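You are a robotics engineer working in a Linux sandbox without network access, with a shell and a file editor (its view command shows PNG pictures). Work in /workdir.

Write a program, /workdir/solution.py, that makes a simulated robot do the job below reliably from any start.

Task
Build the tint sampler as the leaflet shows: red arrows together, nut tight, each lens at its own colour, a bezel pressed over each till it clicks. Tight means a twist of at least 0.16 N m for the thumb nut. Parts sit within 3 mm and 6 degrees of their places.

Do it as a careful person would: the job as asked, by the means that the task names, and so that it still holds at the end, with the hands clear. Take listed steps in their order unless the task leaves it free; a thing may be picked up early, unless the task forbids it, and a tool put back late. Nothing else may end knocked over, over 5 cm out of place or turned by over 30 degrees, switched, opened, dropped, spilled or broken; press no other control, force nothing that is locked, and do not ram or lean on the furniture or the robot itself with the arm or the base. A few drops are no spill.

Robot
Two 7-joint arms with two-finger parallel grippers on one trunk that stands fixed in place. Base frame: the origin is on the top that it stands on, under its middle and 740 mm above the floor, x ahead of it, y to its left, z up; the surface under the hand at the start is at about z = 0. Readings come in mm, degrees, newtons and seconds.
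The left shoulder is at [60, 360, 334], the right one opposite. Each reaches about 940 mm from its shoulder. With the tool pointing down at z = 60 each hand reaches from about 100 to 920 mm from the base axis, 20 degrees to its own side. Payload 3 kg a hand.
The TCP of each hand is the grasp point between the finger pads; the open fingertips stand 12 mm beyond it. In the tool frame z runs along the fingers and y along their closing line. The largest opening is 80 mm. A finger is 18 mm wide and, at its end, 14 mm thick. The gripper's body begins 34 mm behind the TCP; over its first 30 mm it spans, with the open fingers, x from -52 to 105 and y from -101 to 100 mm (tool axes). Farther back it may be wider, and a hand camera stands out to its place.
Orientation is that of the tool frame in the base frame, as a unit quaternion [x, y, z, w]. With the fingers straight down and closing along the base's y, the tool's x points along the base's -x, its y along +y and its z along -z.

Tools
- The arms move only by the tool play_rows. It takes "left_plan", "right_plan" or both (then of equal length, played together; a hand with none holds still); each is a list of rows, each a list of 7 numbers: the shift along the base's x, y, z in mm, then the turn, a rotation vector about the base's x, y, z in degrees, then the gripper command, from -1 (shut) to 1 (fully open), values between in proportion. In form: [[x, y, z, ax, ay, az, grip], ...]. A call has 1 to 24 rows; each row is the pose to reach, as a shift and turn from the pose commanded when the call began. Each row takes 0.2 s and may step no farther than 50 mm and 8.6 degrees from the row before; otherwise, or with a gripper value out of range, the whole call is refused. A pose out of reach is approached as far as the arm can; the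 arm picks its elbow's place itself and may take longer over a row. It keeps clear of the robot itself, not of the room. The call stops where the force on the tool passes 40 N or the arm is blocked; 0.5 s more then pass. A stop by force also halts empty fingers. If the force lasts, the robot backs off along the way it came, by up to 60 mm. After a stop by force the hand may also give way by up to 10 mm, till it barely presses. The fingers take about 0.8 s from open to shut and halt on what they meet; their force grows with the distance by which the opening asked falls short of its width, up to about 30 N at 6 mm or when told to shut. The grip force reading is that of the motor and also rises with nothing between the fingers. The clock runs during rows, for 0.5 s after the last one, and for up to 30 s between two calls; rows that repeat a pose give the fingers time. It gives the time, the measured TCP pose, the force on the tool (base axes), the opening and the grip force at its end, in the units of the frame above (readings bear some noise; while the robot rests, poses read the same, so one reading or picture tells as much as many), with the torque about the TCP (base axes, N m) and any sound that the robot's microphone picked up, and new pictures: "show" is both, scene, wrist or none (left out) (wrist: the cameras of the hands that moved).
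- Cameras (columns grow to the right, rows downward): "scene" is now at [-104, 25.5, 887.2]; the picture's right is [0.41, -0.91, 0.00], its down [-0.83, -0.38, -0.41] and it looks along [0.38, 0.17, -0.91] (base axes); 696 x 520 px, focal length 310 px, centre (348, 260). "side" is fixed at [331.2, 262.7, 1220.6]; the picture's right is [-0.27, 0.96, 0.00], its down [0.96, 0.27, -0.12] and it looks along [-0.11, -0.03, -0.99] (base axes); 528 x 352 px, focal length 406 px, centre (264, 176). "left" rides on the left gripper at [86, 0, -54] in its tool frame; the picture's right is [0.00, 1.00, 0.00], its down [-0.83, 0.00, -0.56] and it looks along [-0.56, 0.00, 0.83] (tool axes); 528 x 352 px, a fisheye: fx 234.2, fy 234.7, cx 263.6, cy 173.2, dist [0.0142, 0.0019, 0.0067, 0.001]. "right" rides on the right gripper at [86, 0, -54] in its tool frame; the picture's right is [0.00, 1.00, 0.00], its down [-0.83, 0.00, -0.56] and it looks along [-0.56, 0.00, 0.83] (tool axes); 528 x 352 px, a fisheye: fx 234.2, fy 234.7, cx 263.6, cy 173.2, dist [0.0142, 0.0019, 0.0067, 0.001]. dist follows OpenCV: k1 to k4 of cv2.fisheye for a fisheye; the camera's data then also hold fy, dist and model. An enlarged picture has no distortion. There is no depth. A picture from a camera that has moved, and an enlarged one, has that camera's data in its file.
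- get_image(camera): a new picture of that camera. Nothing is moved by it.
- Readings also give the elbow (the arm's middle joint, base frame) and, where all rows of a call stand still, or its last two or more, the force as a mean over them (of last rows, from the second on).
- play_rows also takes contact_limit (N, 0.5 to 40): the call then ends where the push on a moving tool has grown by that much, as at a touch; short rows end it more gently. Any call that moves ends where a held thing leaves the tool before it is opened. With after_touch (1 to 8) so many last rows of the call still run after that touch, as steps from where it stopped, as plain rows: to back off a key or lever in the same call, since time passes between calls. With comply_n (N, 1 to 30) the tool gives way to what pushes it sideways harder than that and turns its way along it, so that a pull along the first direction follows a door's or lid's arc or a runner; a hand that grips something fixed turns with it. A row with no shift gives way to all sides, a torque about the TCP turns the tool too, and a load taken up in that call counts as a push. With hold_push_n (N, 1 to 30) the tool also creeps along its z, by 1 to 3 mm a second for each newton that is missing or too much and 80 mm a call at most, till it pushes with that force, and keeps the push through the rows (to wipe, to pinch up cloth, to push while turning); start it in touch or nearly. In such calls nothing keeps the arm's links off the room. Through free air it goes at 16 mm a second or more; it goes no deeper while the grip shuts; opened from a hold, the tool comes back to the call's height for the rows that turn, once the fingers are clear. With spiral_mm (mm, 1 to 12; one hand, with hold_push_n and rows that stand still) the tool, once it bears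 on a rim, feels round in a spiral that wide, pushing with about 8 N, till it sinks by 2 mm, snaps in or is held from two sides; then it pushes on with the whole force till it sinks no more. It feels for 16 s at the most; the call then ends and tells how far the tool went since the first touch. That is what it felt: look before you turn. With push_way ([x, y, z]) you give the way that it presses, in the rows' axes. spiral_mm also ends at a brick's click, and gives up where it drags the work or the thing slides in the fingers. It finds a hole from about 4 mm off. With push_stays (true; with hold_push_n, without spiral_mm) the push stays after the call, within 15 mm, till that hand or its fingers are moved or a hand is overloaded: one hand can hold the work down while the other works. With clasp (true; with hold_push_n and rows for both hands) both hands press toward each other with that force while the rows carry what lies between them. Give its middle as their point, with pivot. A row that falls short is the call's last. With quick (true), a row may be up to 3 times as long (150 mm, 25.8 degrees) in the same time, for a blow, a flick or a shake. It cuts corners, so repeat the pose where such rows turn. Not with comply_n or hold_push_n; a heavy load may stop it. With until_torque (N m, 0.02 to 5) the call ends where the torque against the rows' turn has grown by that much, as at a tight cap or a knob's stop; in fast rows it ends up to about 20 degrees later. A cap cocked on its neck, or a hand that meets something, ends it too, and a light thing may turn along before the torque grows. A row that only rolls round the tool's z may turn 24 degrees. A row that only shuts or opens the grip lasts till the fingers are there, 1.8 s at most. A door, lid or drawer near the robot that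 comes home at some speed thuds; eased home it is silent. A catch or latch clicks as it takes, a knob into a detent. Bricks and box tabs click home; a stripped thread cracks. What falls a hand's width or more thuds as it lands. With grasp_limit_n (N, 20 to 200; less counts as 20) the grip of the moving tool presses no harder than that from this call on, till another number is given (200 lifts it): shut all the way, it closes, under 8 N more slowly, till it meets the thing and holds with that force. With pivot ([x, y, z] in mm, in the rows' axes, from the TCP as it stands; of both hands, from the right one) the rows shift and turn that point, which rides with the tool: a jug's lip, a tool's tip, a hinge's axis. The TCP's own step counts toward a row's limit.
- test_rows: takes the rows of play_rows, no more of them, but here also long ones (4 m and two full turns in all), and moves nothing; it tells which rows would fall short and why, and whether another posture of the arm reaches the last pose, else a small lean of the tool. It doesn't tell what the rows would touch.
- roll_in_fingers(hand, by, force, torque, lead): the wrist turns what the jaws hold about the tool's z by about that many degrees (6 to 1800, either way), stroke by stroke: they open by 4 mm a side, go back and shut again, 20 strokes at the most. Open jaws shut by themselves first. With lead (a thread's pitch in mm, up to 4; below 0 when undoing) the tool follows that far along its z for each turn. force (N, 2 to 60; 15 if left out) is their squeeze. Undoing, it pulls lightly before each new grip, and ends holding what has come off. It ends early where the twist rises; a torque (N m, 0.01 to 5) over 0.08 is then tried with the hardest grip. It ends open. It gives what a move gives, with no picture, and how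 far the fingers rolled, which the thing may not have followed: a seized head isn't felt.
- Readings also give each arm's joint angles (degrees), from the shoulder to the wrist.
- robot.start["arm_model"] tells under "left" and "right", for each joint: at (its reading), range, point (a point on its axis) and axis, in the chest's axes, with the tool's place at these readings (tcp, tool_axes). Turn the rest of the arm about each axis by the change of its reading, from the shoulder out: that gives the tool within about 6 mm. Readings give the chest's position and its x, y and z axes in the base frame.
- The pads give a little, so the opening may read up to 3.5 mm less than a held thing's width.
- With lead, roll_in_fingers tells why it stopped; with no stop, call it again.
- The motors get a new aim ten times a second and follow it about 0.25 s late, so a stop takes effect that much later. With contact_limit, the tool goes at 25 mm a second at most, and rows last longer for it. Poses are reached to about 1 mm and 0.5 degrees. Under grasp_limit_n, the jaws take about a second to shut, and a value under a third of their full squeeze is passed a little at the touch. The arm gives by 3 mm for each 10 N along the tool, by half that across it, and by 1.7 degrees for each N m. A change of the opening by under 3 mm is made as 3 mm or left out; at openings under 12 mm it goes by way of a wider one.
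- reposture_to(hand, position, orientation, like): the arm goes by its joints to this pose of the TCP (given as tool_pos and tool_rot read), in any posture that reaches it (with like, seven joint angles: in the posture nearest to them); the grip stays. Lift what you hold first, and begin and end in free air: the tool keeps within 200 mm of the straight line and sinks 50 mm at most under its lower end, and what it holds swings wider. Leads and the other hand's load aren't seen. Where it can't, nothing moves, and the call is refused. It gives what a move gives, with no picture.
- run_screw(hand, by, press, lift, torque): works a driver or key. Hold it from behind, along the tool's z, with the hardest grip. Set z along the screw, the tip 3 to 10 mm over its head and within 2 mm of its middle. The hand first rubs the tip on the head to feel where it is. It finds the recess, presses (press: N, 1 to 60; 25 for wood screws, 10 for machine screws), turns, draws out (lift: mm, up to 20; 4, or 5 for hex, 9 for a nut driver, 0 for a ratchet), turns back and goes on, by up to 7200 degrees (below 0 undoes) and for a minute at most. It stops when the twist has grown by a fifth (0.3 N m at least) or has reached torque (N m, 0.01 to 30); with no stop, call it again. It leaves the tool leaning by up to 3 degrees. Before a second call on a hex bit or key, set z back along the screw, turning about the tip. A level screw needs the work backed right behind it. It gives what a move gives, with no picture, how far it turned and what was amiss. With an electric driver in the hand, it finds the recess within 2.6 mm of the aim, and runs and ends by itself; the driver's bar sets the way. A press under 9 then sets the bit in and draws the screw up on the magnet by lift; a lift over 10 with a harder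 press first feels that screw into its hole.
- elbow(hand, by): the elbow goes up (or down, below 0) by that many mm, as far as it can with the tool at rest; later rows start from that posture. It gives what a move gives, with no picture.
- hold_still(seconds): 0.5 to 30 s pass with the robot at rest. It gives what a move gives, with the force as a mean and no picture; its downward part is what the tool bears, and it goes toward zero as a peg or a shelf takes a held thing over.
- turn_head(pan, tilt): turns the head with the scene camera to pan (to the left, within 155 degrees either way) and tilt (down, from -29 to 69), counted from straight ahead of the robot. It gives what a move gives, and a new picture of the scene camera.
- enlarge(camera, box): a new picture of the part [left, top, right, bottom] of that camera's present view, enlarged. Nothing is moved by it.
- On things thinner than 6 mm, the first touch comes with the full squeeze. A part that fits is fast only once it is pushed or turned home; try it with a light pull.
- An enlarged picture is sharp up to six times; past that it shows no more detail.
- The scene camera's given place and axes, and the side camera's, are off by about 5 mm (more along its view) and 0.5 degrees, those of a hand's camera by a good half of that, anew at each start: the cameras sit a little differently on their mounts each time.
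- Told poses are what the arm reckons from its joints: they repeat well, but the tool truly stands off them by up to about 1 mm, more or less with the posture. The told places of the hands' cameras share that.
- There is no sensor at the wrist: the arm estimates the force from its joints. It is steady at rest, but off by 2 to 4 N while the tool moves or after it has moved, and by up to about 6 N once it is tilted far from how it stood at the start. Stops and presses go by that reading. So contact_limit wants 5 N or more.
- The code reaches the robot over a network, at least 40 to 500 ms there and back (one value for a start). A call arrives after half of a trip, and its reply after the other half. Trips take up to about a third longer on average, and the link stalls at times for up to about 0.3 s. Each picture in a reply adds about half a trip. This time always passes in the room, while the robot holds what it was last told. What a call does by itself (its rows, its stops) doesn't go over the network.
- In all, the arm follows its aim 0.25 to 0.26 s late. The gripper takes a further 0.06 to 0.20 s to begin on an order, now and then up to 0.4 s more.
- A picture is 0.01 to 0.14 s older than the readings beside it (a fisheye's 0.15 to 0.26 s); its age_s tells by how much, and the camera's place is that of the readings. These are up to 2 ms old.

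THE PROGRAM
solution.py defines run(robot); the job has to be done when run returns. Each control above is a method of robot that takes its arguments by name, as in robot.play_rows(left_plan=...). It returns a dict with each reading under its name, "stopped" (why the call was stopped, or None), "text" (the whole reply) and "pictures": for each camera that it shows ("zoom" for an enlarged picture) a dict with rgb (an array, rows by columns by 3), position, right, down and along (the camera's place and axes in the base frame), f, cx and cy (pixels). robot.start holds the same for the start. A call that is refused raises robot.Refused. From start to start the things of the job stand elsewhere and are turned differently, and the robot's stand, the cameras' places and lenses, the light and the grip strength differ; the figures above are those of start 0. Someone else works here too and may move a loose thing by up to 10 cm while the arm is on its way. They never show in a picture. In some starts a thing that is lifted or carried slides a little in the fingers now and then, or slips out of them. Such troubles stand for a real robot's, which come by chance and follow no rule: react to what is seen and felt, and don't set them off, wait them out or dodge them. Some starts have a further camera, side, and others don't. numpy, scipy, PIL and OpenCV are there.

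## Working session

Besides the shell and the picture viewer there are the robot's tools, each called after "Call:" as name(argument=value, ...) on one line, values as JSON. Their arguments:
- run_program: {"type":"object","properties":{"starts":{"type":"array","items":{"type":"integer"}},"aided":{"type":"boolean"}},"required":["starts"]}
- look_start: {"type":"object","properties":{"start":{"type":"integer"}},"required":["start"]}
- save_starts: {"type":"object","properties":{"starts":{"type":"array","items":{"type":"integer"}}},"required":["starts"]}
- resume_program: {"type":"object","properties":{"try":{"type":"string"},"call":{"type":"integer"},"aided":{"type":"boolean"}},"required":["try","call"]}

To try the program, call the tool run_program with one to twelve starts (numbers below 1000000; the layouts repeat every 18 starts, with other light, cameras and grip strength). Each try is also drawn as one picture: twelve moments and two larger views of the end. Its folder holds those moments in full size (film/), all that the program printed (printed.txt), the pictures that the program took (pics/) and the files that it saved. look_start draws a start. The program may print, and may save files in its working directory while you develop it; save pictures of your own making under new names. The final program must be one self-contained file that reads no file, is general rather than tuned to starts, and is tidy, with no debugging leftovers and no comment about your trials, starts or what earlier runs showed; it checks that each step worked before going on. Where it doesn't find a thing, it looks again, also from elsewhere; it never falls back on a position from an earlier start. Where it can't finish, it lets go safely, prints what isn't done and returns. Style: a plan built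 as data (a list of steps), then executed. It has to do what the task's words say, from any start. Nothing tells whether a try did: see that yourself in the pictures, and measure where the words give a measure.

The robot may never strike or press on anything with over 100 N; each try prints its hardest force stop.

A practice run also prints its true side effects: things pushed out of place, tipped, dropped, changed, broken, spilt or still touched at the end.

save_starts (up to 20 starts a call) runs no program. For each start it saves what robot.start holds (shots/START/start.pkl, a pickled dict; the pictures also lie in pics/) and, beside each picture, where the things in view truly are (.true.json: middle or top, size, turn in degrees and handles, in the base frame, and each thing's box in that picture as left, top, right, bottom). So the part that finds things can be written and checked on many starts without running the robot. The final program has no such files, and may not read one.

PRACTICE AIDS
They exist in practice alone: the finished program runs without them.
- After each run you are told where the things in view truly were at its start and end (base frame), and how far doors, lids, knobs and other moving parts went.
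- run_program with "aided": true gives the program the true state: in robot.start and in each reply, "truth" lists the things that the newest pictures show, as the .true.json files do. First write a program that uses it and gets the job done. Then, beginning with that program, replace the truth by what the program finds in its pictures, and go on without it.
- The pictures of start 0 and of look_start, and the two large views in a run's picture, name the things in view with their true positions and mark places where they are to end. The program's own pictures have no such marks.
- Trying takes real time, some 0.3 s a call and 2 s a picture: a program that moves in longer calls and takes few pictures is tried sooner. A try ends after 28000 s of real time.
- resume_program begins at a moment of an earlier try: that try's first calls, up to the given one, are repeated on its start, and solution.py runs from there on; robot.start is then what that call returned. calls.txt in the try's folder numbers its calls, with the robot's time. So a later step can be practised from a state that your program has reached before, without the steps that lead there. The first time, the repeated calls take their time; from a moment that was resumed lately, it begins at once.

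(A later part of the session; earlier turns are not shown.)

```bash
cd /workdir && cat src/j_job.py
```

```text
# ---------------------------------------------------------------- the job

NUT_START = 8.5  # how far the nut rides above the hub when it meets the thread
TIGHT = 0.3  # N m; well over what is asked, since the twist reading is coarse
NUDGES = [0 * UP, *(1.6 * heading(np.array([0, 180, 60, 240, 120, 300])))]  # where the hub feels for the post
TRIES = 20


class Job:
    """The steps of the leaflet. Each may be begun again after a setback."""

    def __init__(self, robot):
        self.link = Link(robot)
        self.hands = [Hand(self.link, side) for side in ("left", "right")]
        self.room = Room(self.hands)
        self.stock = Stock(self.link, self.room)
        self.handler = Handler(self.room, self.stock)
        self.pockets = None  # for each colour, the seat of its lens and bezel in the wheel's frame
        self.home, self.lifted = None, False  # the sampler's first yaw, and whether it has been lifted to turn it
        self.sounds_before = {}  # for each colour, the number of sounds heard before its bezel's turn came

    def get_ready(self):
        for hand in self.hands:
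            hand.rise(hand.berth[2])
            reach = (hand.pose.p - hand.chain.shoulder) * [1, 1, 0]
            hand.move(hand.pose.shifted(unit(reach) * min(440 - apart(reach), 0)))
        for hand in self.hands:
            self.room.park(hand)
        for hand in self.hands:
            hand.grip(FULL_OPENING)
            hand.calibrate()

    def clear_foot(self):
        """Lays a wheel that has fallen on the foot, or sits wrong on it, back on the mat."""
        stock, handler, wheel = self.stock, self.handler, self.stock.wheel
        if apart(wheel.pose.p, stock.foot.pose.p) < FOOT_RADIUS + WHEEL_RADIUS:
            handler.sight(handler.visit(wheel), wheel)
            if wheel.pose.p[2] > 3:
                stance = handler.shifting(wheel, wheel.pose)
                handler.pick(wheel, stance)
                handler.lay_down(stance.hand)
                stock.survey()

    def mount_wheel(self):
        stock, handler, wheel = self.stock, self.handler, self.stock.wheel
        self.clear_foot()
        hand = handler.visit(stock.foot, stock.foot.pose.yaw + grid([-70, 70], range(-45, 46, 15)).sum(1))
        handler.sight(hand, stock.foot)
        seat = level([*stock.foot.pose.p[:2], stock.foot.pose.p[2] + FOOT_TOP], stock.foot.pose.yaw)
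        hand, view = handler.fetch([wheel], seat)
        dots = read_dots(view, wheel.pose)
        if dots is None:
            raise Setback("the wheel's dots can't be read")
        self.pockets = {colour: Pose(POCKETS[pocket]) for colour, pocket in dots.items()}
        handler.carry(handler.over(hand, seat, [seat.yaw + hand.yaw - (hand.pose @ hand.hold).yaw]))
        handler.refit_hold(hand, hand.look(envelope(hand.pose @ hand.hold, 80, 0)))
        goal = handler.goal(hand, seat)
        hand.move(goal.shifted((HOVER - goal.p[2]) * UP))
        aims = (goal.shifted(nudge) for nudge in NUDGES)
        if not any(hand.lower(aim.shifted(27 * UP)) and hand.rock_down(aim, 27, -0.5) < 2.5 for aim in aims):
            raise Setback("the wheel did not go onto the post")
        handler.let_go(hand)
        handler.sight(hand, wheel)
        if np.linalg.norm(wheel.pose.p - seat.p) > 3 or abs(wrap(wheel.pose.yaw - seat.yaw)) > 5:
            raise Setback("the wheel does not sit right")
        stock.fit(wheel, Pose([0, 0, 0]))
        stock.fit(stock.foot, Pose(-FOOT_TOP * UP))
        self.home = seat.yaw

    def start_nut(self):
        """Sets the nut on the stud and turns it into the thread."""
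        handler, seat = self.handler, Pose((HUB_TOP + NUT_START) * UP)
        hand, _ = handler.fetch([self.stock.nut], self.stock.wheel.pose @ seat)
        stance, span = self.room.swivel(hand, grasp_point("nut", self.stock.wheel.pose @ seat), GRIPS["nut"].wide)
        goal = handler.line_up(stance, seat, 14)
        if not hand.lower(goal.shifted(6 * UP)) or hand.rock_down(goal, 6, -1.5) > 2.2:
            raise Setback("the nut did not go onto the stud")
        hand.load = None
        self.stock.fit(self.stock.nut, seat)
        hand.screw(span)
        handler.let_go(hand)

    def twist(self, hand, count):
        """Turns on in small steps; yields the twist reading after each."""
        for _ in range(count):
            hand.screw(5.0)
            yield hand.reading("wrist_torque")[2]

    def proves_tight(self, hand):
        """Takes the nut and turns it on slowly, till the twist is surely enough."""
        idle = np.mean(list(self.twist(hand, 4)))
        self.take_nut(hand)
        twists = []
        for reading in self.twist(hand, 14):
            twists.append(reading - idle)
            if len(twists) > 4 and np.mean(twists[-4:]) > TIGHT:
                return True
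        return False

    def over_nut(self):
        """The best stance for turning the nut, and the angle that it allows."""
        place = grasp_point("nut", self.stock.nut.pose)
        swivels = [self.room.swivel(hand, place, GRIPS["nut"].wide) for hand in self.hands]
        return max(swivels, key=lambda swivel: swivel[0].merit * (1 if swivel[0].hand.parked else 1.3))

    def straddle_nut(self, hand):
        if not hand.lower(hand.at(grasp_point("nut", self.stock.nut.pose))):
            raise Setback("the fingers met something beside the nut")

    def take_nut(self, hand):
        hand.grip(SHUT)
        if not grips(hand, "nut"):
            raise Setback("the fingers did not get the nut")

    def fasten_nut(self):
        stock, handler, nut = self.stock, self.handler, self.stock.nut
        if not lies_at(nut, stock.wheel.pose):
            self.start_nut()
        stance, span = self.over_nut()
        snug = tight = False
        for _ in range(int(3600 / max(span, 60)) + 4):
            hand = self.room.travel(stance)
            hand.grip(GRIPS["nut"].wide)
            nut.seat = None
            stock.refit_sampler(handler.sight(hand, nut))
            place = stock.wheel.pose.inverse()(nut.pose.p)
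            if not lies_at(nut, stock.wheel.pose):
                raise Setback("the nut has come off the stud")
            nut.seat = Pose(place * UP)
            if tight and place[2] > HUB_TOP + 2.5:
                raise Setback("the nut is stuck above the hub")
            if tight:
                return
            self.straddle_nut(hand)
            if snug:
                snug = tight = self.proves_tight(hand)
            else:
                self.take_nut(hand)
                snug = bool(hand.screw(span, until_torque=0.25)["stopped"])
            handler.let_go(hand)
        raise Setback("the nut does not get tight")

    def turn_sampler(self, yaw):
        """Lifts the sampler a little by its nut, and sets it down again at this yaw."""
        stock, handler = self.stock, self.handler
        for _ in range(4):
            if abs(wrap(stock.wheel.pose.yaw - yaw)) < 10:
                return
            stance, span = self.over_nut()
            hand = self.room.travel(stance)
            hand.grip(GRIPS["nut"].wide)
            stock.refit_sampler(handler.look_at(hand, stock.nut))
            self.straddle_nut(hand)
            self.take_nut(hand)
            low, before, self.lifted = hand.aim, hand.yaw, True
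            if not hand.play(hand.way(low.shifted(10 * UP), 2.0))["stopped"]:
                hand.screw(min((stock.wheel.pose.yaw - yaw) % 360, span, 180), pitch=0.0, step=ROW_TURN)
            stock.move_sampler(stock.wheel.pose.turned((hand.yaw - before) * UP))
            hand.play(hand.way(Pose(low.p, hand.aim.R), 1.5))
            handler.let_go(hand)
            view = handler.look_at(hand, stock.wheel)
            stock.refit_sampler(view, range(-20, 21, 4))
            stock.move_sampler(facing_arrow(view, "wheel", stock.wheel.pose) or stock.wheel.pose)
        raise Setback("the sampler does not turn")

    def bring_within_reach(self, kind, seat):
        """Turns the sampler if a pocket lies where no hand can work."""
        stock, options = self.stock, []
        wheel = stock.wheel.pose
        for yaw in (wheel.yaw, *(self.home + np.array([0, 180, 90, 270]))):
            stock.move_sampler(level(wheel.p, yaw))
            options.append((min(self.handler.reaches(kind, stock.wheel.pose @ seat), 10), yaw))
            if options[-1][0] == 10:
                break
        stock.move_sampler(wheel)
        self.turn_sampler(best_of(options)[1])

    def clear_sampler(self, seat):
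        """Lays what has fallen on the sampler back on the mat, but for a part that lies at this seat."""
        stock, handler = self.stock, self.handler
        for thing in [thing for kind in SMALL for thing in stock.loose(kind) if handler.on_sampler(thing)]:
            if not lies_at(thing, stock.wheel.pose @ seat):
                stance = handler.shifting(thing, thing.pose)
                if stance.merit <= 0:
                    stock.in_doubt = True
                    self.turn_sampler(stock.wheel.pose.yaw - 90)
                    raise Setback(f"the {thing.name} lay out of reach on the sampler")
                handler.pick(thing, stance, stock.wheel.pose @ seat)
                handler.lay_down(stance.hand)

    def turn_sampler_back(self):
        if self.lifted:
            self.turn_sampler(self.home)
            self.fasten_nut()

    def offset(self, thing, seat):
        """Where a part lies as seen from its seat."""
        return (self.stock.wheel.pose @ seat).inverse()(thing.pose.p)

    def seat_lens(self, colour):
        stock, handler, lens, seat = self.stock, self.handler, self.stock.lenses[colour], self.pockets[colour]
        self.clear_sampler(seat)
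        if not lies_at(lens, stock.wheel.pose @ seat):
            self.bring_within_reach("lens", seat)
            hand, _ = handler.fetch([lens], stock.wheel.pose @ seat)
            goal = handler.line_up(handler.over(hand, stock.wheel.pose @ seat), seat, 30)
            if not hand.lower(goal.shifted(7 * UP)):
                raise Setback(f"the {lens.name} met something over its pocket")
            tips_on_rim = RIM_TOP - PLATE - (goal.p[2] - TIP - (stock.wheel.pose @ seat).p[2])
            height = hand.rock_down(goal, 7, max(tips_on_rim, 0) - 1.3)
            hand.play([goal.shifted(height * UP)])
            handler.let_go(hand)
        else:
            hand = handler.visit(lens)
        for _ in range(4):
            view = handler.look_at(hand, lens)
            stock.refit_sampler(view)
            pose = lens_at_pocket(view, stock.wheel.pose @ seat)
            if pose and pose.tilt < 4:
                return stock.fit(lens, seat)
            if pose:
                lens.pose = pose
            else:
                handler.sight(hand, lens)
            if not lies_at(lens, stock.wheel.pose @ seat):
                break
            hand = self.centre_lens(lens, stock.wheel.pose @ seat)
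        raise Setback(f"the {lens.name} is not in its pocket")

    def centre_lens(self, lens, pocket):
        """Lifts a lens that rests on its pocket's rim a little, and sets it down in the middle."""
        yaws, wide = bearing(lens.pose.p - pocket.p) + grid([0, 180], [-20, 0, 20]).sum(1), GRIPS["lens"].wide
        place = pocket.p + (OVER_RIM - PLATE) * UP
        hand = self.room.travel(self.room.stance(self.hands, place + 3 * UP, wide, yaws))
        hand.grip(wide)
        taken, centred = hand.at([*lens.pose.p[:2], place[2]]), hand.at(place)
        hand.lower(taken)
        hand.grip(2 * LENS_RADIUS - 6)
        hand.play([taken.shifted(4 * UP)] * 2 + [centred.shifted(z * UP) for z in (4, 4, 3, 2, 1, 0, 0)])
        hand.grip(wide)
        hand.rise()
        return hand

    def press(self, hand, pose):
        """Presses down from a pose, harder and harder, till something snaps; then eases off."""
        since = len(self.link.sounds)
        for depth in (3.5, 7.0, 10.0, 13.0):
            stopped = hand.play(hand.way(pose.shifted(-depth * UP), 1.5))["stopped"]
            if stopped or self.link.clicked(since) or np.linalg.norm(hand.reading("wrist_force")) > 30:
                break
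        hand.play([hand.pose])

    def set_on_rim(self, hand, seat, since):
        """Gets the held bezel over a pocket's rim, and returns the tool's goal. It fits once in thirty degrees."""
        yaws = ALL_YAWS
        for twist in (15, 7, 15, 15, 0):
            goal = self.handler.line_up(self.handler.over(hand, self.stock.wheel.pose @ seat, yaws), seat, 32)
            if hand.lower(goal.shifted(7 * UP)) and hand.rock_down(goal, 7, -0.5) < 1.7 or self.link.clicked(since):
                return goal
            hand.rise()
            yaws = goal.yaw + twist + np.arange(0.0, 360.0, 30.0)
        raise Setback("the bezel does not go over the rim")

    def press_bezel(self, colour):
        stock, handler, seat = self.stock, self.handler, self.pockets[colour]
        since = self.sounds_before.setdefault(colour, len(self.link.sounds))
        self.clear_sampler(seat)
        bezel = min(stock.loose("bezel"), key=lambda bezel: apart(self.offset(bezel, seat)))
        if not lies_at(bezel, stock.wheel.pose @ seat):
            self.bring_within_reach("bezel", seat)
            hand, _ = handler.fetch(stock.loose("bezel"), stock.wheel.pose @ seat)
            bezel, goal = hand.load, self.set_on_rim(hand, seat, since)
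            bezel.pose, hand.load = stock.wheel.pose @ seat, None
            if not self.link.clicked(since):
                self.press(hand, goal)
            handler.let_go(hand)
        else:
            hand = handler.visit(bezel)
        handler.sight(hand, bezel)
        if not self.link.clicked(since) and apart(self.offset(bezel, seat)) < 2.5:
            top = bezel.pose.p + (BEZEL_TOP + TIP) * UP
            hand.grip(2 * BEZEL_HOLE + 1)
            above = hand.at(top)
            hand.move(above.shifted(2 * UP))
            self.press(hand, above)
            hand.rise()
            handler.sight(hand, bezel)
        if not self.link.clicked(since) or np.linalg.norm(self.offset(bezel, seat)) > 3:
            handler.pick(bezel, handler.shifting(bezel, bezel.pose))
            raise Setback("the bezel did not click")
        stock.fit(bezel, seat)

    def stand_clear(self):
        for hand in self.hands:
            self.room.park(hand)

    def give_up(self):
        """Sets down what a hand still holds, right where it is."""
        for hand in self.hands:
            with suppress(Setback):
                if hand.load:
                    hand.lower(hand.at([*hand.pose.p[:2], GRIPS[hand.load.kind].height]), feel=HOVER)
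            with suppress(Setback):
                self.handler.let_go(hand)

    def attempt(self, step):
        """Does a step, and begins it again after a setback; returns the last setback if it can't be done."""
        for failures in range(TRIES):
            self.room.whim = min(0.1 * failures, 0.5)
            try:
                self.handler.free_hands()
                if step.needs_parts and (self.stock.in_doubt or failures % 4 == 3):
                    self.stock.survey()
                return step.action(self, *step.arguments)
            except (Setback, ValueError) as setback:
                print(f"{step.title}: {setback}")
                reason = setback
        return reason


Step = namedtuple("Step", "title action arguments needs_parts", defaults=((), True))
PLAN = [
    Step("get the hands ready", Job.get_ready, needs_parts=False),
    Step("put the wheel on the foot, arrows together", Job.mount_wheel),
    Step("screw the thumb nut tight", Job.fasten_nut),
    *(Step(f"seat the {colour} lens", Job.seat_lens, (colour,)) for colour in TINTS),
    *(Step(f"press a bezel over the {colour} lens", Job.press_bezel, (colour,)) for colour in TINTS),
    Step("leave the sampler facing as it did", Job.turn_sampler_back),
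    Step("take the hands clear", Job.stand_clear, needs_parts=False),
]


def run(robot):
    job = Job(robot)
    for number, step in enumerate(PLAN):
        if job.attempt(step):
            job.give_up()
            for closing in PLAN[max(number + 1, len(PLAN) - 2):]:
                job.attempt(closing)
            print("Not done:", "; ".join(step.title for step in PLAN[number:-1] or [step]))
            return
    print("The tint sampler is built.")
```

View /workdir/runs/059_start1122/film.png

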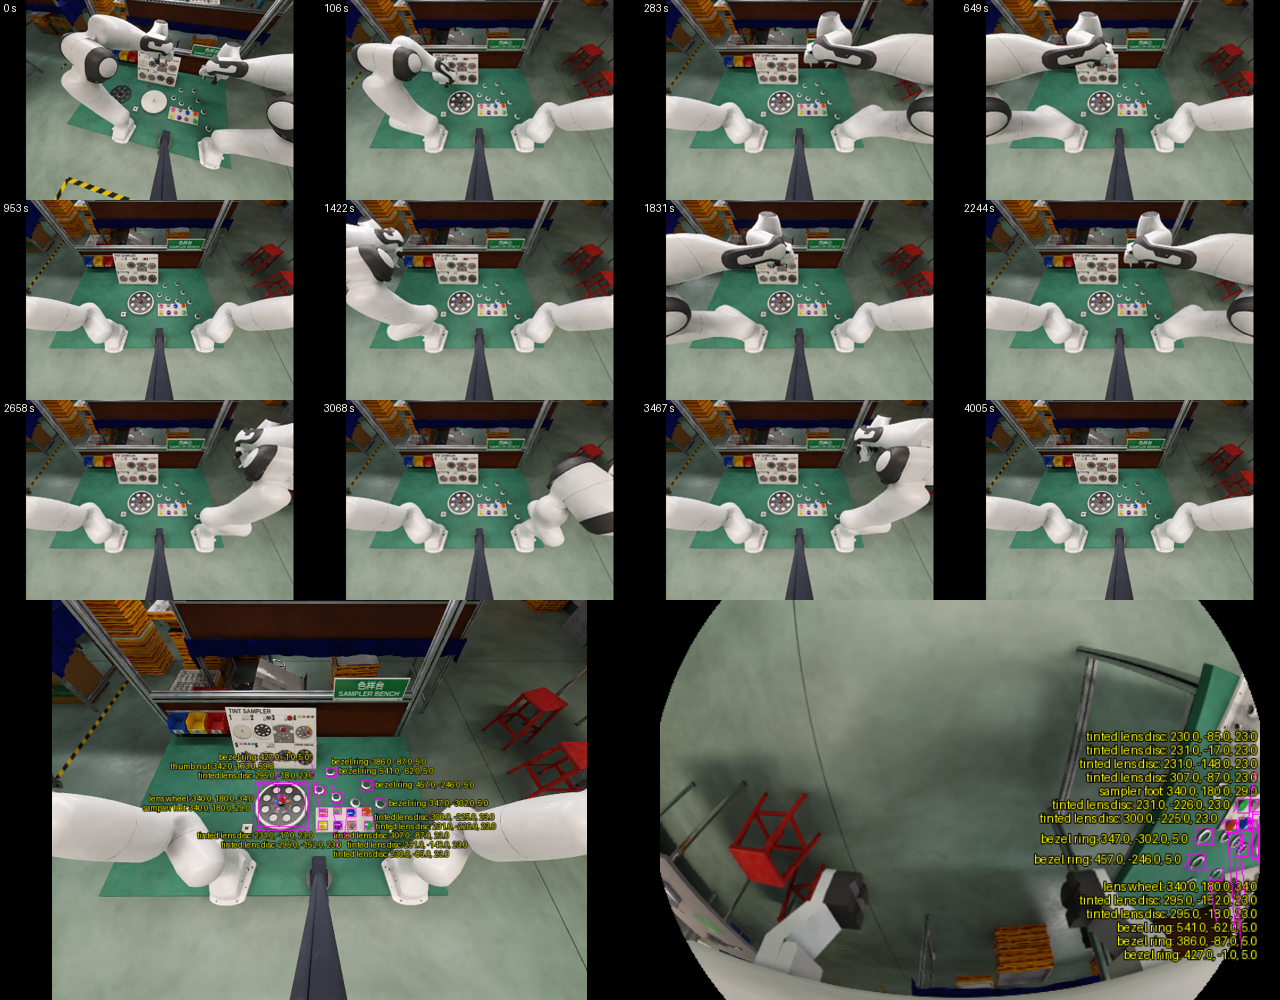

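```bash
cd /workdir && ls runs/059_start1122/pics | head -70 | tr '\n' ' '; echo; sed -n 40,75p runs/059_start1151/calls.txt | tr '\n' ';'; echo; cat xcommon.py; cat src/i_handle.py
```

```text
000_left.json 000_left.png 000_right.json 000_right.png 000_scene.json 000_scene.png 000_side.json 000_side.png 012_zoom.json 012_zoom.png 013_zoom.json 013_zoom.png 014_scene.json 014_scene.png 015_zoom.json 015_zoom.png 016_zoom.json 016_zoom.png 017_zoom.json 017_zoom.png 018_zoom.json 018_zoom.png 019_zoom.json 019_zoom.png 021_zoom.json 021_zoom.png 022_zoom.json 022_zoom.png 023_zoom.json 023_zoom.png 024_zoom.json 024_zoom.png 026_zoom.json 026_zoom.png 030_right.json 030_right.png 037_left.json 037_left.png 047_zoom.json 047_zoom.png 054_left.json 054_left.png 058_zoom.json 058_zoom.png 067_zoom.json 067_zoom.png 079_zoom.json 079_zoom.png 083_zoom.json 083_zoom.png 087_scene.json 087_scene.png 088_zoom.json 088_zoom.png 089_zoom.json 089_zoom.png 090_zoom.json 090_zoom.png 091_zoom.json 091_zoom.png 093_zoom.json 093_zoom.png 094_zoom.json 094_zoom.png 095_zoom.json 095_zoom.png 097_zoom.json 097_zoom.png 098_zoom.json 098_zoom.png 
40 72.9 s reposture_to;41 74.7 s reposture_to;42 77.6 s reposture_to;43 79.9 s reposture_to;44 80.3 s enlarge;45 82.1 s play_rows;46 85.1 s play_rows;47 90.2 s play_rows;48 91.8 s play_rows;49 94.1 s play_rows;50 95.3 s play_rows;51 95.7 s get_image;52 98.3 s reposture_to;53 99.8 s reposture_to;54 100.9 s play_rows;55 101.2 s enlarge;56 107.0 s play_rows;57 110.3 s play_rows;58 111.7 s play_rows;59 113.2 s play_rows;60 116.9 s reposture_to;61 120.4 s reposture_to;62 121.6 s play_rows;63 122.0 s enlarge;64 124.3 s play_rows;65 129.4 s play_rows;66 132.6 s play_rows;67 134.7 s play_rows;68 136.0 s play_rows;69 137.3 s play_rows;70 138.6 s play_rows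;71 142.7 s reposture_to;72 146.7 s reposture_to;73 147.9 s play_rows;74 148.3 s enlarge;75 153.7 s reposture_to;
import sys; sys.path.insert(0,'/workdir')
from dev import *
def snap(name,view,*outs,**k):
    cv2.imwrite(name+'.png',show(view,*outs,**k)); keep(name,view)
def keep(name,view):
    d=dict(view.__dict__); d['rgb']=d['rgb'].astype(np.uint8); pickle.dump(d,open(name+'.pkl','wb'))
def lv(f):
    v=View.__new__(View); v.__dict__=pickle.load(open(f,'rb')); v.rgb=v.rgb.astype(np.float32); return v
def pf(tag,f): print(tag,f.pose.p,'yaw %.2f'%f.pose.yaw,'tilt',f.pose.R[:2,2]*57.3,'sup %.2f'%f.support)
def st(h,tag,r=None):
    r=r or {}; extra={k:v for k,v in r.items() if not k.startswith(('left','right','chest','head','stopped','stops so')) and k not in('text','pictures','time_s','truth') and v is not None}
    print(tag,'t',h.link.readings['time_s'],'at',h.pose.p,'e',h.pose.p-h.aim.p,'F',h.reading('wrist_force'),'Tz',h.reading('wrist_torque')[2],'w',h.width,extra or '',(r.get('stopped') or '')[:75])
def resumed(robot,start):
    s=pickle.load(open(f'/workdir/shots/{start%18}/start.pkl','rb'))
    class R:
        def __getattr__(self,n): return getattr(robot,n)
    r=R(); r.start=s; link=Link(r); L=Hand(link,'left'); R_=Hand(link,'right')
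    link('hold_still',seconds=.5)
    for h in(L,R_): h.aim=h.pose; h.opening=h.width if h.reading('grip_force')<10 else 0
    return link,L,R_
def go(h,p,yaw,swing=0):
    q=h.chain.solve(np.array(p,float),yaw,swing)[0]; t=h.link.readings['time_s']; q0=h.posture
    try: h.take_posture(q); print('go',p,yaw,swing,'dt %.1f'%(h.link.readings['time_s']-t),'q',h.posture.round(),'err',np.abs(h.posture-q).max().round(1),(h.pose.p-p).round(1))
    except Setback as e: print('FAIL',p,yaw,swing,q,e)
def lv(f):
    v=View.__new__(View); v.__dict__=pickle.load(open(f,'rb')); v.rgb=v.rgb.astype(np.float32)
    if isinstance(v.camera,tuple): v.camera=Pose(*v.camera)
    return v
def V(run,n): return lv(glob.glob(f'/workdir/runs/{run}*/v{n:03d}_*.pkl')[0])
def sheet(ims,cols=3,size=520,out='/workdir/v/a.png'): mont(ims,out,cols,size)
# ---------------------------------------------------------------- handling parts

# How each kind is held: the opening on the way down, the reading with it in the fingers, and the height of the
# grasp point over its underside.
Grip = namedtuple("Grip", "wide width height")
GRIPS = {"wheel": Grip(50.0, 33.0, 20.0), "nut": Grip(44.0, 28.8, 16.0),
         "lens": Grip(52.0, 37.9, 12.3), "bezel": Grip(65.0, 50.9, 14.3)}
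ASKEW = 4.0  # a part that leans more than this in the fingers is laid down and taken again
LEANING = 8.0  # a part that leans more than this rests on something with one side
TUMBLED = 50.0  # a part that leans more than this has to be turned over
TIPS_BACK = 74.0  # let go with less lean than this, a part tips onto its underside
# For each lean with which a part may be let go, how low the grasp point can get over the table.
LOWEST = {0: TIP + 0.5, 15: TIP + 2.8, 20: TIP + 3.5, -30: TIP + 4.5, -60: 25.0, -90: 57.0}
SPARE = 3.5  # a part is still gripped from this much higher up
OVER_RIM = RIM_TOP + TIP + 0.4  # with the grasp point this high over the wheel, the fingertips just clear the rims
SEARCH = 35.0  # how far from its expected place a close look seeks a thing


def grips(hand, kind):
    return abs(hand.width - GRIPS[kind].width) < 3.0


def lies_at(thing, seat):
    return apart(thing.pose.p, seat.p) < AT_SEAT and thing.pose.tilt < 25


def grasp_point(kind, pose):
    """Where the grasp point goes for a part that lies so; the fingers reach lower on one that leans."""
    shape = SHAPES[kind]
    if kind == "wheel":
        return pose(GRIPS[kind].height * UP)
    return middle(shape, pose) + (GRIPS[kind].height - shape.height / 2 - np.interp(slant(pose), [10, 35], [0, 5])) * UP


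def grasp_yaws(pose, step=15.0):
    """A part that leans is taken at the ends of its level diameter."""
    if slant(pose) <= LEANING:
        return np.arange(0.0, 360.0, step)
    return bearing(pose.R[:, 2]) + grid([0, 180], [-8, 0, 8]).sum(1)


def release(hold, lean):
    """The lean with which to let go of a part, so that it lies or tips right side up, and whether it will."""
    tilts = {option: (Pose([0, 0, 0], tool_axes(0.0, option)) @ hold).tilt for option in LOWEST}
    best = min(tilts, key=lambda option: (np.clip(tilts[option], 35, TIPS_BACK), option != lean))
    return best, tilts[best] < TIPS_BACK


class Handler:
    """Picks parts up, carries them and lets them go."""

    def __init__(self, room, stock):
        self.room, self.stock, self.hands = room, stock, room.hands
        self.blind = []  # the places and the hand's yaws at which a close look found nothing

    def look_at(self, hand, thing):
        shape = SHAPES[thing.kind]
        around = envelope(level(thing.pose.p), shape.radius + SEARCH, shape.height)
        return hand.look(around if thing.kind in SMALL else None)

    def sight(self, hand, thing):
        """Finds exactly how a thing under the hand lies, and returns the view."""
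        view, upturned = self.look_at(hand, thing), thing.pose.tilt > 90
        pose = pinpoint(view, thing, SEARCH, self.stock.may_lie)
        if pose is None:
            self.blind.append((thing.pose.p, hand.yaw))
            self.stock.miss(thing)
        self.stock.correct(thing, pose)
        if thing.kind == "lens" and not self.on_sampler(thing):
            self.stock.check_tint(thing, view)
        if thing.kind == "lens" and upturned:  # from here a lens looks the same either side up
            thing.pose = overturned(SHAPES["lens"], pose)
        return view

    def visit(self, thing, yaws=ALL_YAWS):
        """Brings an open hand over a thing, and returns the hand."""
        hand = self.room.travel(self.room.stance(self.hands, [*thing.pose.p[:2], HOVER], FULL_OPENING, yaws))
        hand.grip(FULL_OPENING)
        return hand

    def on_sampler(self, thing):
        return apart(thing.pose.p, self.stock.foot.pose.p) < FOOT_RADIUS and thing is not self.stock.foot

    def spare(self, thing):
        """How far above the usual height the fingers may stop, on whatever a fallen part lies on or leans on."""
        return SPARE * (thing.kind in SMALL and (self.on_sampler(thing) or slant(thing.pose) > LEANING))

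    def grasp_at(self, thing):
        """The grasp point for a thing. Beside the foot it moves outward till the fingers have room."""
        place = grasp_point(thing.kind, thing.pose)
        out = place - self.stock.foot.pose.p
        beside = thing.kind in SMALL and underside(SHAPES[thing.kind], thing.pose) < FOOT_TOP - 1
        return place + beside * np.clip(FOOT_RADIUS + 11 - apart(out), 0, 8) * heading(bearing(out))

    def reaches(self, kind, seat):
        """How well the better hand gets a part to a seat, at either of two yaws that lie next to each other."""
        place, opening = grasp_point(kind, seat), GRIPS[kind].wide
        merits = [[stance.merit for stance in self.room.stances(hand, place, opening)] for hand in self.hands]
        return np.reshape(merits, (2, -1, 2)).max(1).min(1).max()

    def takes(self, thing, hand, yaws, lean=0.0):
        """The stances from which a hand takes a thing at these yaws; a side from which it didn't show is shunned."""
        place = self.grasp_at(thing) + self.spare(thing) * UP
        blind = np.array([yaw for where, yaw in self.blind if apart(where, place) < SEARCH])
        stances = self.room.stances(hand, place, GRIPS[thing.kind].wide, yaws, lean)
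        return [stance._replace(merit=stance.merit * 0.2 ** np.sum(np.abs(wrap(blind - yaw)) < 100))
                for stance, yaw in zip(stances, yaws)]

    def shifting(self, thing, pose):
        """The best stance for taking a thing that lies so, only to lay it down again right side up."""
        options, hands = [], [hand for hand in self.hands if thing.kind in SMALL or self.has_spot(hand, thing)]
        for lean in (0, *LEANS) if thing.kind in SMALL else (0,):
            yaws = grasp_yaws(pose, 5.0 if lean else 15.0)
            rights = [release(Pose([0, 0, 0], axes).inverse() @ pose, lean)[1] for axes in tool_axes(yaws, lean)]
            weights = np.where(rights, 1.0, 0.03) * (0.3 if lean else 1.0)
            options += [(weight * take.merit, take) for hand in hands or self.hands
                        for weight, take in zip(weights, self.takes(thing, hand, yaws, lean))]
        return best_of(options)[1]

    def choose(self, things, seat):
        """The thing, and the stance over it, from which a hand best brings it to a seat; also whether it can."""
        kind, room = things[0].kind, self.room
        goal, opening = grasp_point(kind, seat), GRIPS[kind].wide
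        puts = {hand: room.stances(hand, goal, opening) for hand in self.hands}
        options = []
        for thing in things:
            easiest, yaws = 0.0, grasp_yaws(thing.pose)
            for hand in self.hands if thing.pose.tilt < TUMBLED else ():
                takes = self.takes(thing, hand, yaws)
                ends = [best_of(puts[hand])] * len(takes)
                if kind == "wheel":
                    ends = room.stances(hand, goal, opening, yaws + seat.yaw - thing.pose.yaw)
                for take, put in zip(takes, ends):
                    if take.merit > 0 and put.merit > 0:
                        both = min(take.merit, put.merit) + 0.1 * (take.merit + put.merit)
                        options.append((both * (1 if hand.parked else 1.6), thing, take, True))
                        easiest = max(easiest, take.merit)
            if easiest < 5:
                take = self.shifting(thing, thing.pose)
                options.append((0.15 * take.merit, thing, take, False))
        return best_of(options)[1:]

    def rim_in_way(self, hand, thing):
        """Whether a finger has to pass a pocket's rim as it shuts on a thing."""
        shape = SHAPES[thing.kind]
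        path = grid([-8, 0, 8], np.outer([-1, 1], shape.radius + np.array([1, 5])).ravel(), [0])
        path = level(middle(shape, thing.pose), hand.yaw)(path)
        return self.stock.wheel.seat and apart(path[:, None], self.stock.wheel.pose(POCKETS)).min() < RIM_RADIUS

    def reach_down(self, hand, thing):
        """Lowers the open fingers round a thing. On the sampler they feel their way as far down as they may."""
        x, y, z = self.grasp_at(thing) - 0.12 * hand.lean * heading(hand.yaw)
        z, spare = max(z, LOWEST[hand.lean]), self.spare(thing)
        low = z - spare * self.on_sampler(thing)
        if self.rim_in_way(hand, thing):
            low = max(low, self.stock.wheel.pose.p[2] + OVER_RIM)
        if not hand.lower(hand.at([x, y, low])) and hand.pose.p[2] > z + spare + 0.5:
            for side in (-1, 1):
                x, y, z = hand.pose([0, side * (hand.width / 2 + 7), TIP])
                self.room.snags = self.room.snags[-3:] + [(x, y, 3.0, z + 2)]
            raise Setback(f"the fingers met something beside the {thing.name}")

    def pick(self, thing, stance, seat=None):
        """Takes a thing that lies under the stance and lifts it, unless it is at its seat already."""
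        hand, tilt = self.room.travel(stance), thing.pose.tilt
        hand.grip(GRIPS[thing.kind].wide)
        view = self.sight(hand, thing)
        if seat and lies_at(thing, seat):
            raise Setback(f"the {thing.name} lies at its seat")
        if abs(thing.pose.tilt - tilt) > TUMBLED or np.abs(wrap(grasp_yaws(thing.pose) - hand.yaw)).min() > 8:
            raise Setback(f"the {thing.name} has to be taken another way")
        self.reach_down(hand, thing)
        hand.grip(SHUT)
        if not grips(hand, thing.kind):
            self.stock.miss(thing)
        pose = thing.pose if thing.kind == "wheel" else thing.pose @ level([0, 0, 0], hand.yaw - thing.pose.yaw)
        hand.hold = hand.pose.inverse() @ pose
        if pose.p[2] < 3:
            thing.rest = pose.p * [1, 1, 0]
        if self.on_sampler(thing):
            hand.move(hand.aim.shifted(10 * UP), contact_limit=9)
        hand.load = thing
        hand.rise()
        self.check_load(hand)
        return view

    def note_loss(self, hand):
        """If the load has left the fingers, it has to be looked for."""
        if hand.load and not grips(hand, hand.load.kind):
            hand.load.pose = level([*hand.pose.p[:2], self.stock.floor(hand.pose.p)], hand.load.pose.yaw)
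            hand.load, self.stock.in_doubt = None, True

    def check_load(self, hand):
        name = hand.load.name
        self.note_loss(hand)
        if not hand.load:
            raise Setback(f"the {name} slipped out of the fingers")

    def right_side_up(self, hand):
        """Checks a held lens that has been off its peg, and notes if it is upside down."""
        if hand.load.kind != "lens" or abs(hand.load.pose.p[2] - PEG_TOP) < 4:
            return True
        view = hand.look(envelope(hand.pose @ hand.hold, LENS_RADIUS + 2, LENS_EDGE + 1.5))
        self.refit_hold(hand, view)
        if shows_chamfer(view, hand.pose @ hand.hold):
            hand.hold = overturned(SHAPES["lens"], hand.hold)
        return (hand.pose @ hand.hold).tilt < 90

    def fetch(self, things, seat):
        """Gets one of the things into a hand that can bring it to the seat, by way of the mat if need be."""
        for _ in range(5):
            thing, stance, direct = self.choose(things, seat)
            view = self.pick(thing, stance, seat)
            if direct and thing.pose.tilt < ASKEW and self.right_side_up(stance.hand):
                return stance.hand, view
            self.lay_down(stance.hand)
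            things = [thing]
        raise Setback(f"no hand can bring the {thing.name} to its place")

    def over(self, hand, seat, yaws=ALL_YAWS):
        """The best stance from which a hand sets its load on a seat."""
        return self.room.stance([hand], grasp_point(hand.load.kind, seat), GRIPS[hand.load.kind].wide, yaws)

    def carry(self, stance):
        self.check_load(self.room.travel(stance))

    def refit_hold(self, hand, view):
        """Finds how the load sits in the fingers, and masks it in the view."""
        shape = SHAPES[hand.load.kind]
        spread = [2, 2, 1, 1, 1, 2] if hand.load.kind == "wheel" else [1.8, 0.8, 1, 1, 2.5, 0.1]
        fit = view.locate(shape, hand.pose @ hand.hold, np.array(spread))
        if fit.support > 0.5:
            hand.hold = hand.pose.inverse() @ fit.pose
        if fit.support < 0.5 or fit.pose.tilt > ASKEW:
            raise Setback(f"the {hand.load.name} has shifted in the fingers")
        view.hide(envelope(fit.pose, shape.radius + 2, shape.height + 1))

    def goal(self, hand, seat):
        """The tool's pose with the load at its seat; a round part keeps its yaw."""
        yaw = seat.yaw if hand.load.kind == "wheel" else (hand.pose @ hand.hold).yaw
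        return level(seat.p, yaw) @ hand.hold.inverse()

    def line_up(self, stance, seat, height):
        """Holds the load this high over a seat on the wheel, looks at both, and returns the tool's goal."""
        hand, wheel, shape = stance.hand, self.stock.wheel, SHAPES[stance.hand.load.kind]
        self.carry(stance)
        hand.move(self.goal(hand, wheel.pose @ seat).shifted(height * UP))
        load = envelope(hand.pose @ hand.hold, shape.radius + 5, shape.height)
        view = hand.look(np.vstack([load, envelope(wheel.pose @ seat, 50, 0)]))
        self.check_load(hand)
        self.refit_hold(hand, view)
        self.stock.refit_sampler(view)
        return self.goal(hand, wheel.pose @ seat)

    def let_go(self, hand):
        """Opens the fingers and takes the hand up."""
        if hand.load:
            hand.load.pose, hand.load = hand.pose @ hand.hold, None
        if hand.opening == SHUT:
            hand.grip(round(hand.width + 10))
        hand.rise()

    def spots(self, thing, roomy):
        """Free places of the mat for a thing, each with a worth up to 1 that falls with less room than roomy."""
        (places, bare), posts, radius = self.stock.bare, self.room.posts(thing)[1:], SHAPES[thing.kind].radius
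        room = np.minimum(bare, (apart(places[:, None], posts) - posts[:, 2]).min(1))
        free = (room > radius + 35) & ~(places[:, :2] % 40).any(1)
        spots = list(zip(places[free], room[free]))
        if thing.rest is not None and (apart(thing.rest, posts) - posts[:, 2]).min() > radius:
            spots.append((thing.rest, radius))
        return [(place, min(room / roomy, 1) ** 2) for place, room in spots]

    def has_spot(self, hand, thing):
        wide, _, height = GRIPS[thing.kind]
        return any(self.room.stance([hand], place + height * UP, wide).merit > 0 for place, _ in self.spots(thing, 1))

    def lay_down(self, hand):
        """Lays the load on a bare place of the mat, where both hands reach it if there is such a place.

        The hand leans back as far as it takes for a tumbled load to tip onto its underside.
        """
        thing, (lean, rights) = hand.load, release(hand.hold, hand.lean)
        shape, grip = SHAPES[thing.kind], GRIPS[thing.kind]
        height = 1.2 + max(-underside(shape, Pose([0, 0, 0], tool_axes(0.0, lean)) @ hand.hold), LOWEST[lean])
        spots = self.spots(thing, 100 if lean < 0 else 1)
        if not spots:
            raise Setback(f"there is no room to lay the {thing.name} down")
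        options, ample, taker = [], 26 if lean < 0 else 18, hand if lean < 0 else self.room.other(hand)
        for place, worth in sorted(spots, key=lambda spot: apart(spot[0], hand.pose.p)):
            put = self.room.stance([hand], place + height * UP, grip.wide, lean=lean)
            take = self.room.stance([taker], place + grip.height * UP, grip.wide)
            options.append((worth * min(put.merit, ample) * np.clip(take.merit / 18, 0.1, 1), put))
            if options[-1][0] == ample:
                break
        self.carry(best_of(options)[1])
        hand.lower(Pose([*hand.aim.p[:2], height], hand.aim.R))
        self.let_go(hand)
        lying = level(middle(shape, thing.pose) * [1, 1, 0], thing.pose.yaw)
        thing.pose = lying if rights else overturned(shape, lying)

    def free_hands(self):
        """Leaves both hands empty and at least at their hovering height."""
        for hand in self.hands:
            self.note_loss(hand)
            if hand.load:
                hand.rise()
                self.lay_down(hand)
            self.let_go(hand)
```

```bash
cd /workdir && cat src/f_hand.py; sed -n '/def pinpoint/,/^def [a-oq-z]/p' src/d_find.py
```

```text
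# ---------------------------------------------------------------- the hands

MOUNT = Pose([86.2, 0.0, -53.8], turn([0, -34.22, 0]) @ [[0, -1, 0], [1, 0, 0], [0, 0, 1]])
SHUT = 0.0
# A parked arm points outward, with its shoulder's housing turned out of the other hand's way.
BERTH = np.array([-135.0, 14.0, 48.0, 106.0, -11.0, 64.0, -84.0])


class Setback(Exception):
    """Something went wrong that another try may mend."""


class Refusal(Setback):
    """The robot would not do a call; nothing has moved."""


class Link:
    """The robot, with its newest readings and the snaps and pops of catches that it has heard."""

    def __init__(self, robot):
        self.robot, self.readings, self.sounds = robot, robot.start, []

    def __call__(self, control, **arguments):
        try:
            reply = getattr(self.robot, control)(**arguments)
        except self.robot.Refused as refusal:
            raise Refusal(f"{control} was refused: {refusal}") from None
        if "left_tool_pos" in reply:
            self.readings = reply
        self.sounds += re.findall("snap|pop", str(reply.get("heard")))
        return reply

    def clicked(self, since):
        """Whether a catch has taken, and not let go again, after so many sounds."""
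        return self.sounds[since:][-1:] == ["snap"]

    def enlarged(self, name, whole, pixels):
        """An enlarged view of the square round these pixels of a camera's whole view."""
        low, high = np.clip(pixels.min(0), 0, whole.size), np.clip(pixels.max(0), 0, whole.size)
        half = np.clip((high - low).max() / 2, whole.size[0] / 12, whole.size[1] / 2)
        middle = np.clip((low + high) / 2, half, whole.size - half)
        box = [int(round(edge)) for edge in (*(middle - half), *(middle + half))]
        return View(self("enlarge", camera=name, box=box)["pictures"]["zoom"], whole.camera)


def pad_shape(width):
    """The borders of the black finger pads, in the tool frame."""
    borders = [([8.64, 9.33, -6.0], [8.64, 9.33, 7.5]), ([7.0, 8.25, -6.55], [-7.5, 8.25, -6.55]),
               ([8.64, 2.5, 8.5], [8.64, 7.5, 8.5]), ([-8.64, 2.5, -6.55], [-8.64, 7.5, -6.55])]
    edges = [line(*(np.add(ends, [0, width / 2, 0]) * [1, side, 1])) for ends in borders for side in (-1, 1)]
    return Shape(joined(edges), [], width / 2, 0.0)


class Hand:
    """One arm with its gripper and camera. Its aim is the pose that the tool would take in free air."""

    def __init__(self, link, side):
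        start = link.robot.start
        self.link, self.side, self.lens = link, side, start["pictures"][side]
        self.chain = Chain(start["arm_model"][side], Pose(start["chest position"], np.transpose(start["chest axes"])))
        self.outward = np.sign(self.chain.shoulder[1])
        self.berth = self.chain.forward(BERTH[None])[2][0]
        self.mount, self.aim, self.opening = MOUNT, self.pose, FULL_OPENING
        self.load = self.hold = None  # the thing in the fingers, and its pose in the tool frame
        self.taken = self.posture  # the posture that it last went to by its joints
        self.failures = []  # the postures at both ends of each move that it did not make
        self.cramped = False  # whether the arm has got in its own way since it last went by its joints

    def reading(self, name):
        return np.array(self.link.readings[f"{self.side}_{name}"], float)

    @property
    def pose(self):
        return Pose(self.reading("tool_pos"), Rotation.from_quat(self.reading("tool_rot")).as_matrix())

    @property
    def yaw(self):
        return float(bearing(self.pose.R[:, 1])) - 90

    @property
    def lean(self):
        return -5 * round(np.degrees(np.arcsin(np.clip(self.pose.R[2, 0], -1, 1))) / 5)

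    @property
    def posture(self):
        return self.reading("joint angles")

    @property
    def width(self):
        return float(self.reading("width"))

    @property
    def parked(self):
        return apart(self.pose.p, self.berth) < 20

    def failed(self, goals, start=None):
        """How often the arm has failed to get to postures like these, or to get there from one like the start."""
        def like(these, that):
            return np.abs(these - that)[..., :6].max(-1) < 10

        return sum(like(goals, b) * (start is None or like(start, a)) for a, b in self.failures)

    def at(self, place):
        """The tool at a place, turned as it is now."""
        return Pose(place, tool_axes(self.yaw, self.lean))

    def play(self, poses, **options):
        """Plays one row for each pose."""
        grip = 2 * self.opening / FULL_OPENING - 1
        rows = [[*(pose.p - self.aim.p), *turn_of(pose.R @ self.aim.R.T), grip] for pose in poses]
        reply = self.link("play_rows", **{f"{self.side}_plan": np.round(rows, 3).tolist()}, **options)
        self.aim = self.pose if reply["stopped"] else poses[-1]
        if "near the robot" in str(reply["stopped"]):
            self.failures.append((self.posture, self.taken))
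            self.cramped = True
        return reply

    def follow(self, poses, **options):
        """Plays any number of poses, and returns why it was stopped, if it was."""
        stops = (self.play(poses[first:first + ROWS], **options)["stopped"] for first in range(0, len(poses), ROWS))
        return next(filter(None, stops), None)

    def way(self, goal, step=ROW_SHIFT):
        """Poses along the straight way to the goal."""
        start = self.aim
        shift, spin_by = goal.p - start.p, turn_of(goal.R @ start.R.T)
        count = int(max(np.linalg.norm(shift) / step, np.linalg.norm(spin_by) / ROW_TURN)) + 1
        return [start.turned(spin_by * share).shifted(shift * share) for share in np.arange(1, count + 1) / count]

    def move(self, goal, **options):
        """Goes straight to a pose in free air."""
        step = ROW_DESCENT if goal.p[2] < self.aim.p[2] - 5 else ROW_SHIFT
        for _ in range(3):
            stopped = self.follow(self.way(goal, step) + [goal], **options)
            if stopped:
                raise Setback(f"the {self.side} hand stopped: {stopped}")
            self.aim = self.pose
            if np.linalg.norm(self.aim.p - goal.p) < 1.0:
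                return
        if np.linalg.norm(self.aim.p - goal.p) > 3.0:
            raise Setback(f"the {self.side} hand fell short of its goal")

    def lower(self, goal, feel=25.0):
        """Goes down to a pose, feeling its way over the last stretch; False if it met something."""
        feel += 20.0 * bool(self.lean)
        if self.aim.p[2] > goal.p[2] + feel + 3:
            self.move(goal.shifted(feel * UP))
        return not self.follow(self.way(goal, 2.5) + [goal], contact_limit=7)

    def rise(self, height=None):
        """Goes up. An arm that has got in its own way unfolds as it rises, or else goes back by its joints."""
        climb, cramped = (height or hover(self.lean)) - self.pose.p[2], self.cramped
        away = 0.6 * cramped * heading(bearing(self.pose.p - self.chain.shoulder))
        try:
            if climb > 3:
                self.move(self.pose.shifted(climb * (UP + away)))
        except Setback:
            if not cramped:
                raise
            self.take_posture(self.taken)

    def rock_down(self, goal, high, low):
        """Goes from one height over a pose to another, rocking so that a held part finds its way in.

        Returns how far above the pose the tool ends.
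        """
        rocks = 4.0 * np.sin(0.4 * np.pi * np.arange(21)) * (0.6 if self.load.kind == "wheel" else 1.0)
        rows = [goal.turned(rock * UP).shifted(z * UP) for rock, z in zip(rocks, np.linspace(high, low, len(rocks)))]
        self.play(rows, contact_limit=16)
        return self.pose.p[2] - goal.p[2]

    def screw(self, angle, pitch=PITCH, step=ROW_ROLL, **options):
        """Turns clockwise, and sinks as a thread of this pitch does."""
        turns = np.linspace(0, angle, int(angle / step) + 2)[1:]
        return self.play([self.aim.turned(-by * UP).shifted(-pitch * by / 360 * UP) for by in turns], **options)

    def grip(self, opening):
        if opening != self.opening:
            self.opening = opening
            self.play([self.aim])

    def take_posture(self, posture, splits=3):
        """Goes by the joints to a posture; in shorter legs if the robot refuses the whole way."""
        points, _, place, axes = self.chain.forward(posture[None])
        try:
            reply = self.link("reposture_to", hand=self.side, position=place[0].tolist(), like=posture.tolist(),
                              orientation=Rotation.from_matrix(axes[0]).as_quat().tolist())
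        except Refusal:
            if not splits:
                raise
            self.take_posture((self.posture + posture) / 2, splits - 1)
            return self.take_posture(posture, splits - 1)
        self.aim, self.taken, self.cramped = self.pose, posture, False
        if reply["stopped"] or np.linalg.norm(self.reading("elbow") - points[0, 3]) > 60:
            raise Setback(f"the {self.side} arm did not reach its posture: {reply['stopped']}")

    def look(self, points=None):
        """The camera's view, enlarged round the points if there are any, with the hand masked."""
        tool = self.pose
        if points is None:
            view = View(self.link("get_image", camera=self.side)["pictures"][self.side], tool @ self.mount)
        else:
            whole = View(self.lens, tool @ self.mount)
            view = self.link.enlarged(self.side, whole, whole.project(points))
        for side in (-1, 1):
            outward = np.array([1, side, 1])
            pad = grid([-9.5, 9.5], self.width / 2 + np.array([-0.5, 15.0]), [-7.0, 10.0])
            root = grid([-12.0, 12.0], self.width / 2 + np.array([10.0, 30.0]), [-36.0])
            view.hide(tool(pad * outward))
            view.hide(tool(np.vstack([pad[pad[:, 2] < 0], root]) * outward))
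        for y in range(-120, 120, 20):
            view.hide(tool(grid([-25.0, 25.0], [y, y + 20], [-32.0, -60.0])))
        return view

    def calibrate(self):
        """Finds where the camera truly sits from its picture of the open fingers."""
        shape, whole = pad_shape(self.width), View(self.lens, MOUNT)
        view = self.link.enlarged(self.side, whole, whole.project(1.2 * shape.outline.points))
        fit = view.locate(shape, Pose([0, 0, 0]), np.array([3.0, 3.0, 3.0, 0.05, 0.05, 0.05]))
        if fit.support > 0.6:
            self.mount = fit.pose.inverse() @ MOUNT
        return fit.support > 0.6


def pinpoint(view, thing, reach, may_lie):
    """Exactly how a thing lies, from a close view of the place where it is expected; None if it isn't there."""
    shape, best = SHAPES[thing.kind], Fit(None, 0.55)
    for lies, spread in ways_to_lie(thing):
        found = (guess for guess, _ in matches(view, shape, lies, thing.pose.p, reach) if may_lie(view, thing, guess))
        for guess in islice(found, 3):
            fit = view.locate(shape, guess, np.array(spread))
            if fit.support > best.support + 0.02 and may_lie(view, thing, fit.pose):
                best = fit
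        if best.support > (0.9 if thing.kind in SMALL else 0.65):
            break
    if best.pose and thing.kind in ("foot", "wheel"):
        return facing_arrow(view, thing.kind, best.pose) or best.pose
    return best.pose


def bare_places(view, mat):
```

```bash
cd /workdir && ls runs/059_start1151/pics | grep png | head -50 | tr '\n' ' '; python - <<'E'
import cv2,glob,numpy as np,re
def pics(run):
    return sorted(glob.glob(f'/workdir/runs/{run}/pics/*.png'),key=lambda f:int(re.findall(r'(\d+)_\w+\.png',f)[0]))
a=[f'/workdir/runs/059_start1122/pics/{n}_zoom.png' for n in ('058','067','079','083')]
b=[f for f in pics('059_start1151') if 60<=int(re.findall(r'(\d+)_\w+\.png',f)[0])<=105 and 'zoom' in f][:8]
print(b)
ims=[]
for f in a+b:
    im=cv2.resize(cv2.imread(f),(420,420)); cv2.putText(im,f[-27:],(3,15),0,0.5,(0,255,255),1); ims.append(im)
while len(ims)%4: ims.append(ims[0]*0)
cv2.imwrite('/workdir/v/a.png',np.vstack([np.hstack(ims[i:i+4]) for i in range(0,len(ims),4)]))
E
```

```text
000_left.png 000_right.png 000_scene.png 000_side.png 012_zoom.png 013_zoom.png 014_scene.png 015_zoom.png 016_zoom.png 017_zoom.png 018_zoom.png 019_zoom.png 021_zoom.png 022_zoom.png 023_zoom.png 024_zoom.png 026_zoom.png 029_left.png 030_zoom.png 031_zoom.png 032_zoom.png 033_zoom.png 034_zoom.png 036_zoom.png 039_left.png 043_left.png 059_zoom.png 069_left.png 074_zoom.png 085_zoom.png 099_zoom.png 1000_zoom.png 1001_zoom.png 1002_zoom.png 1003_zoom.png 1004_zoom.png 1009_left.png 1010_zoom.png 1011_zoom.png 1014_right.png 1015_zoom.png 1016_zoom.png 1020_zoom.png 1023_zoom.png 1026_scene.png 1027_zoom.png 1028_zoom.png 1029_zoom.png 1030_zoom.png 1031_zoom.png ['/workdir/runs/059_start1151/pics/074_zoom.png', '/workdir/runs/059_start1151/pics/085_zoom.png', '/workdir/runs/059_start1151/pics/099_zoom.png',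 '/workdir/runs/059_start1151/pics/103_zoom.png']
```

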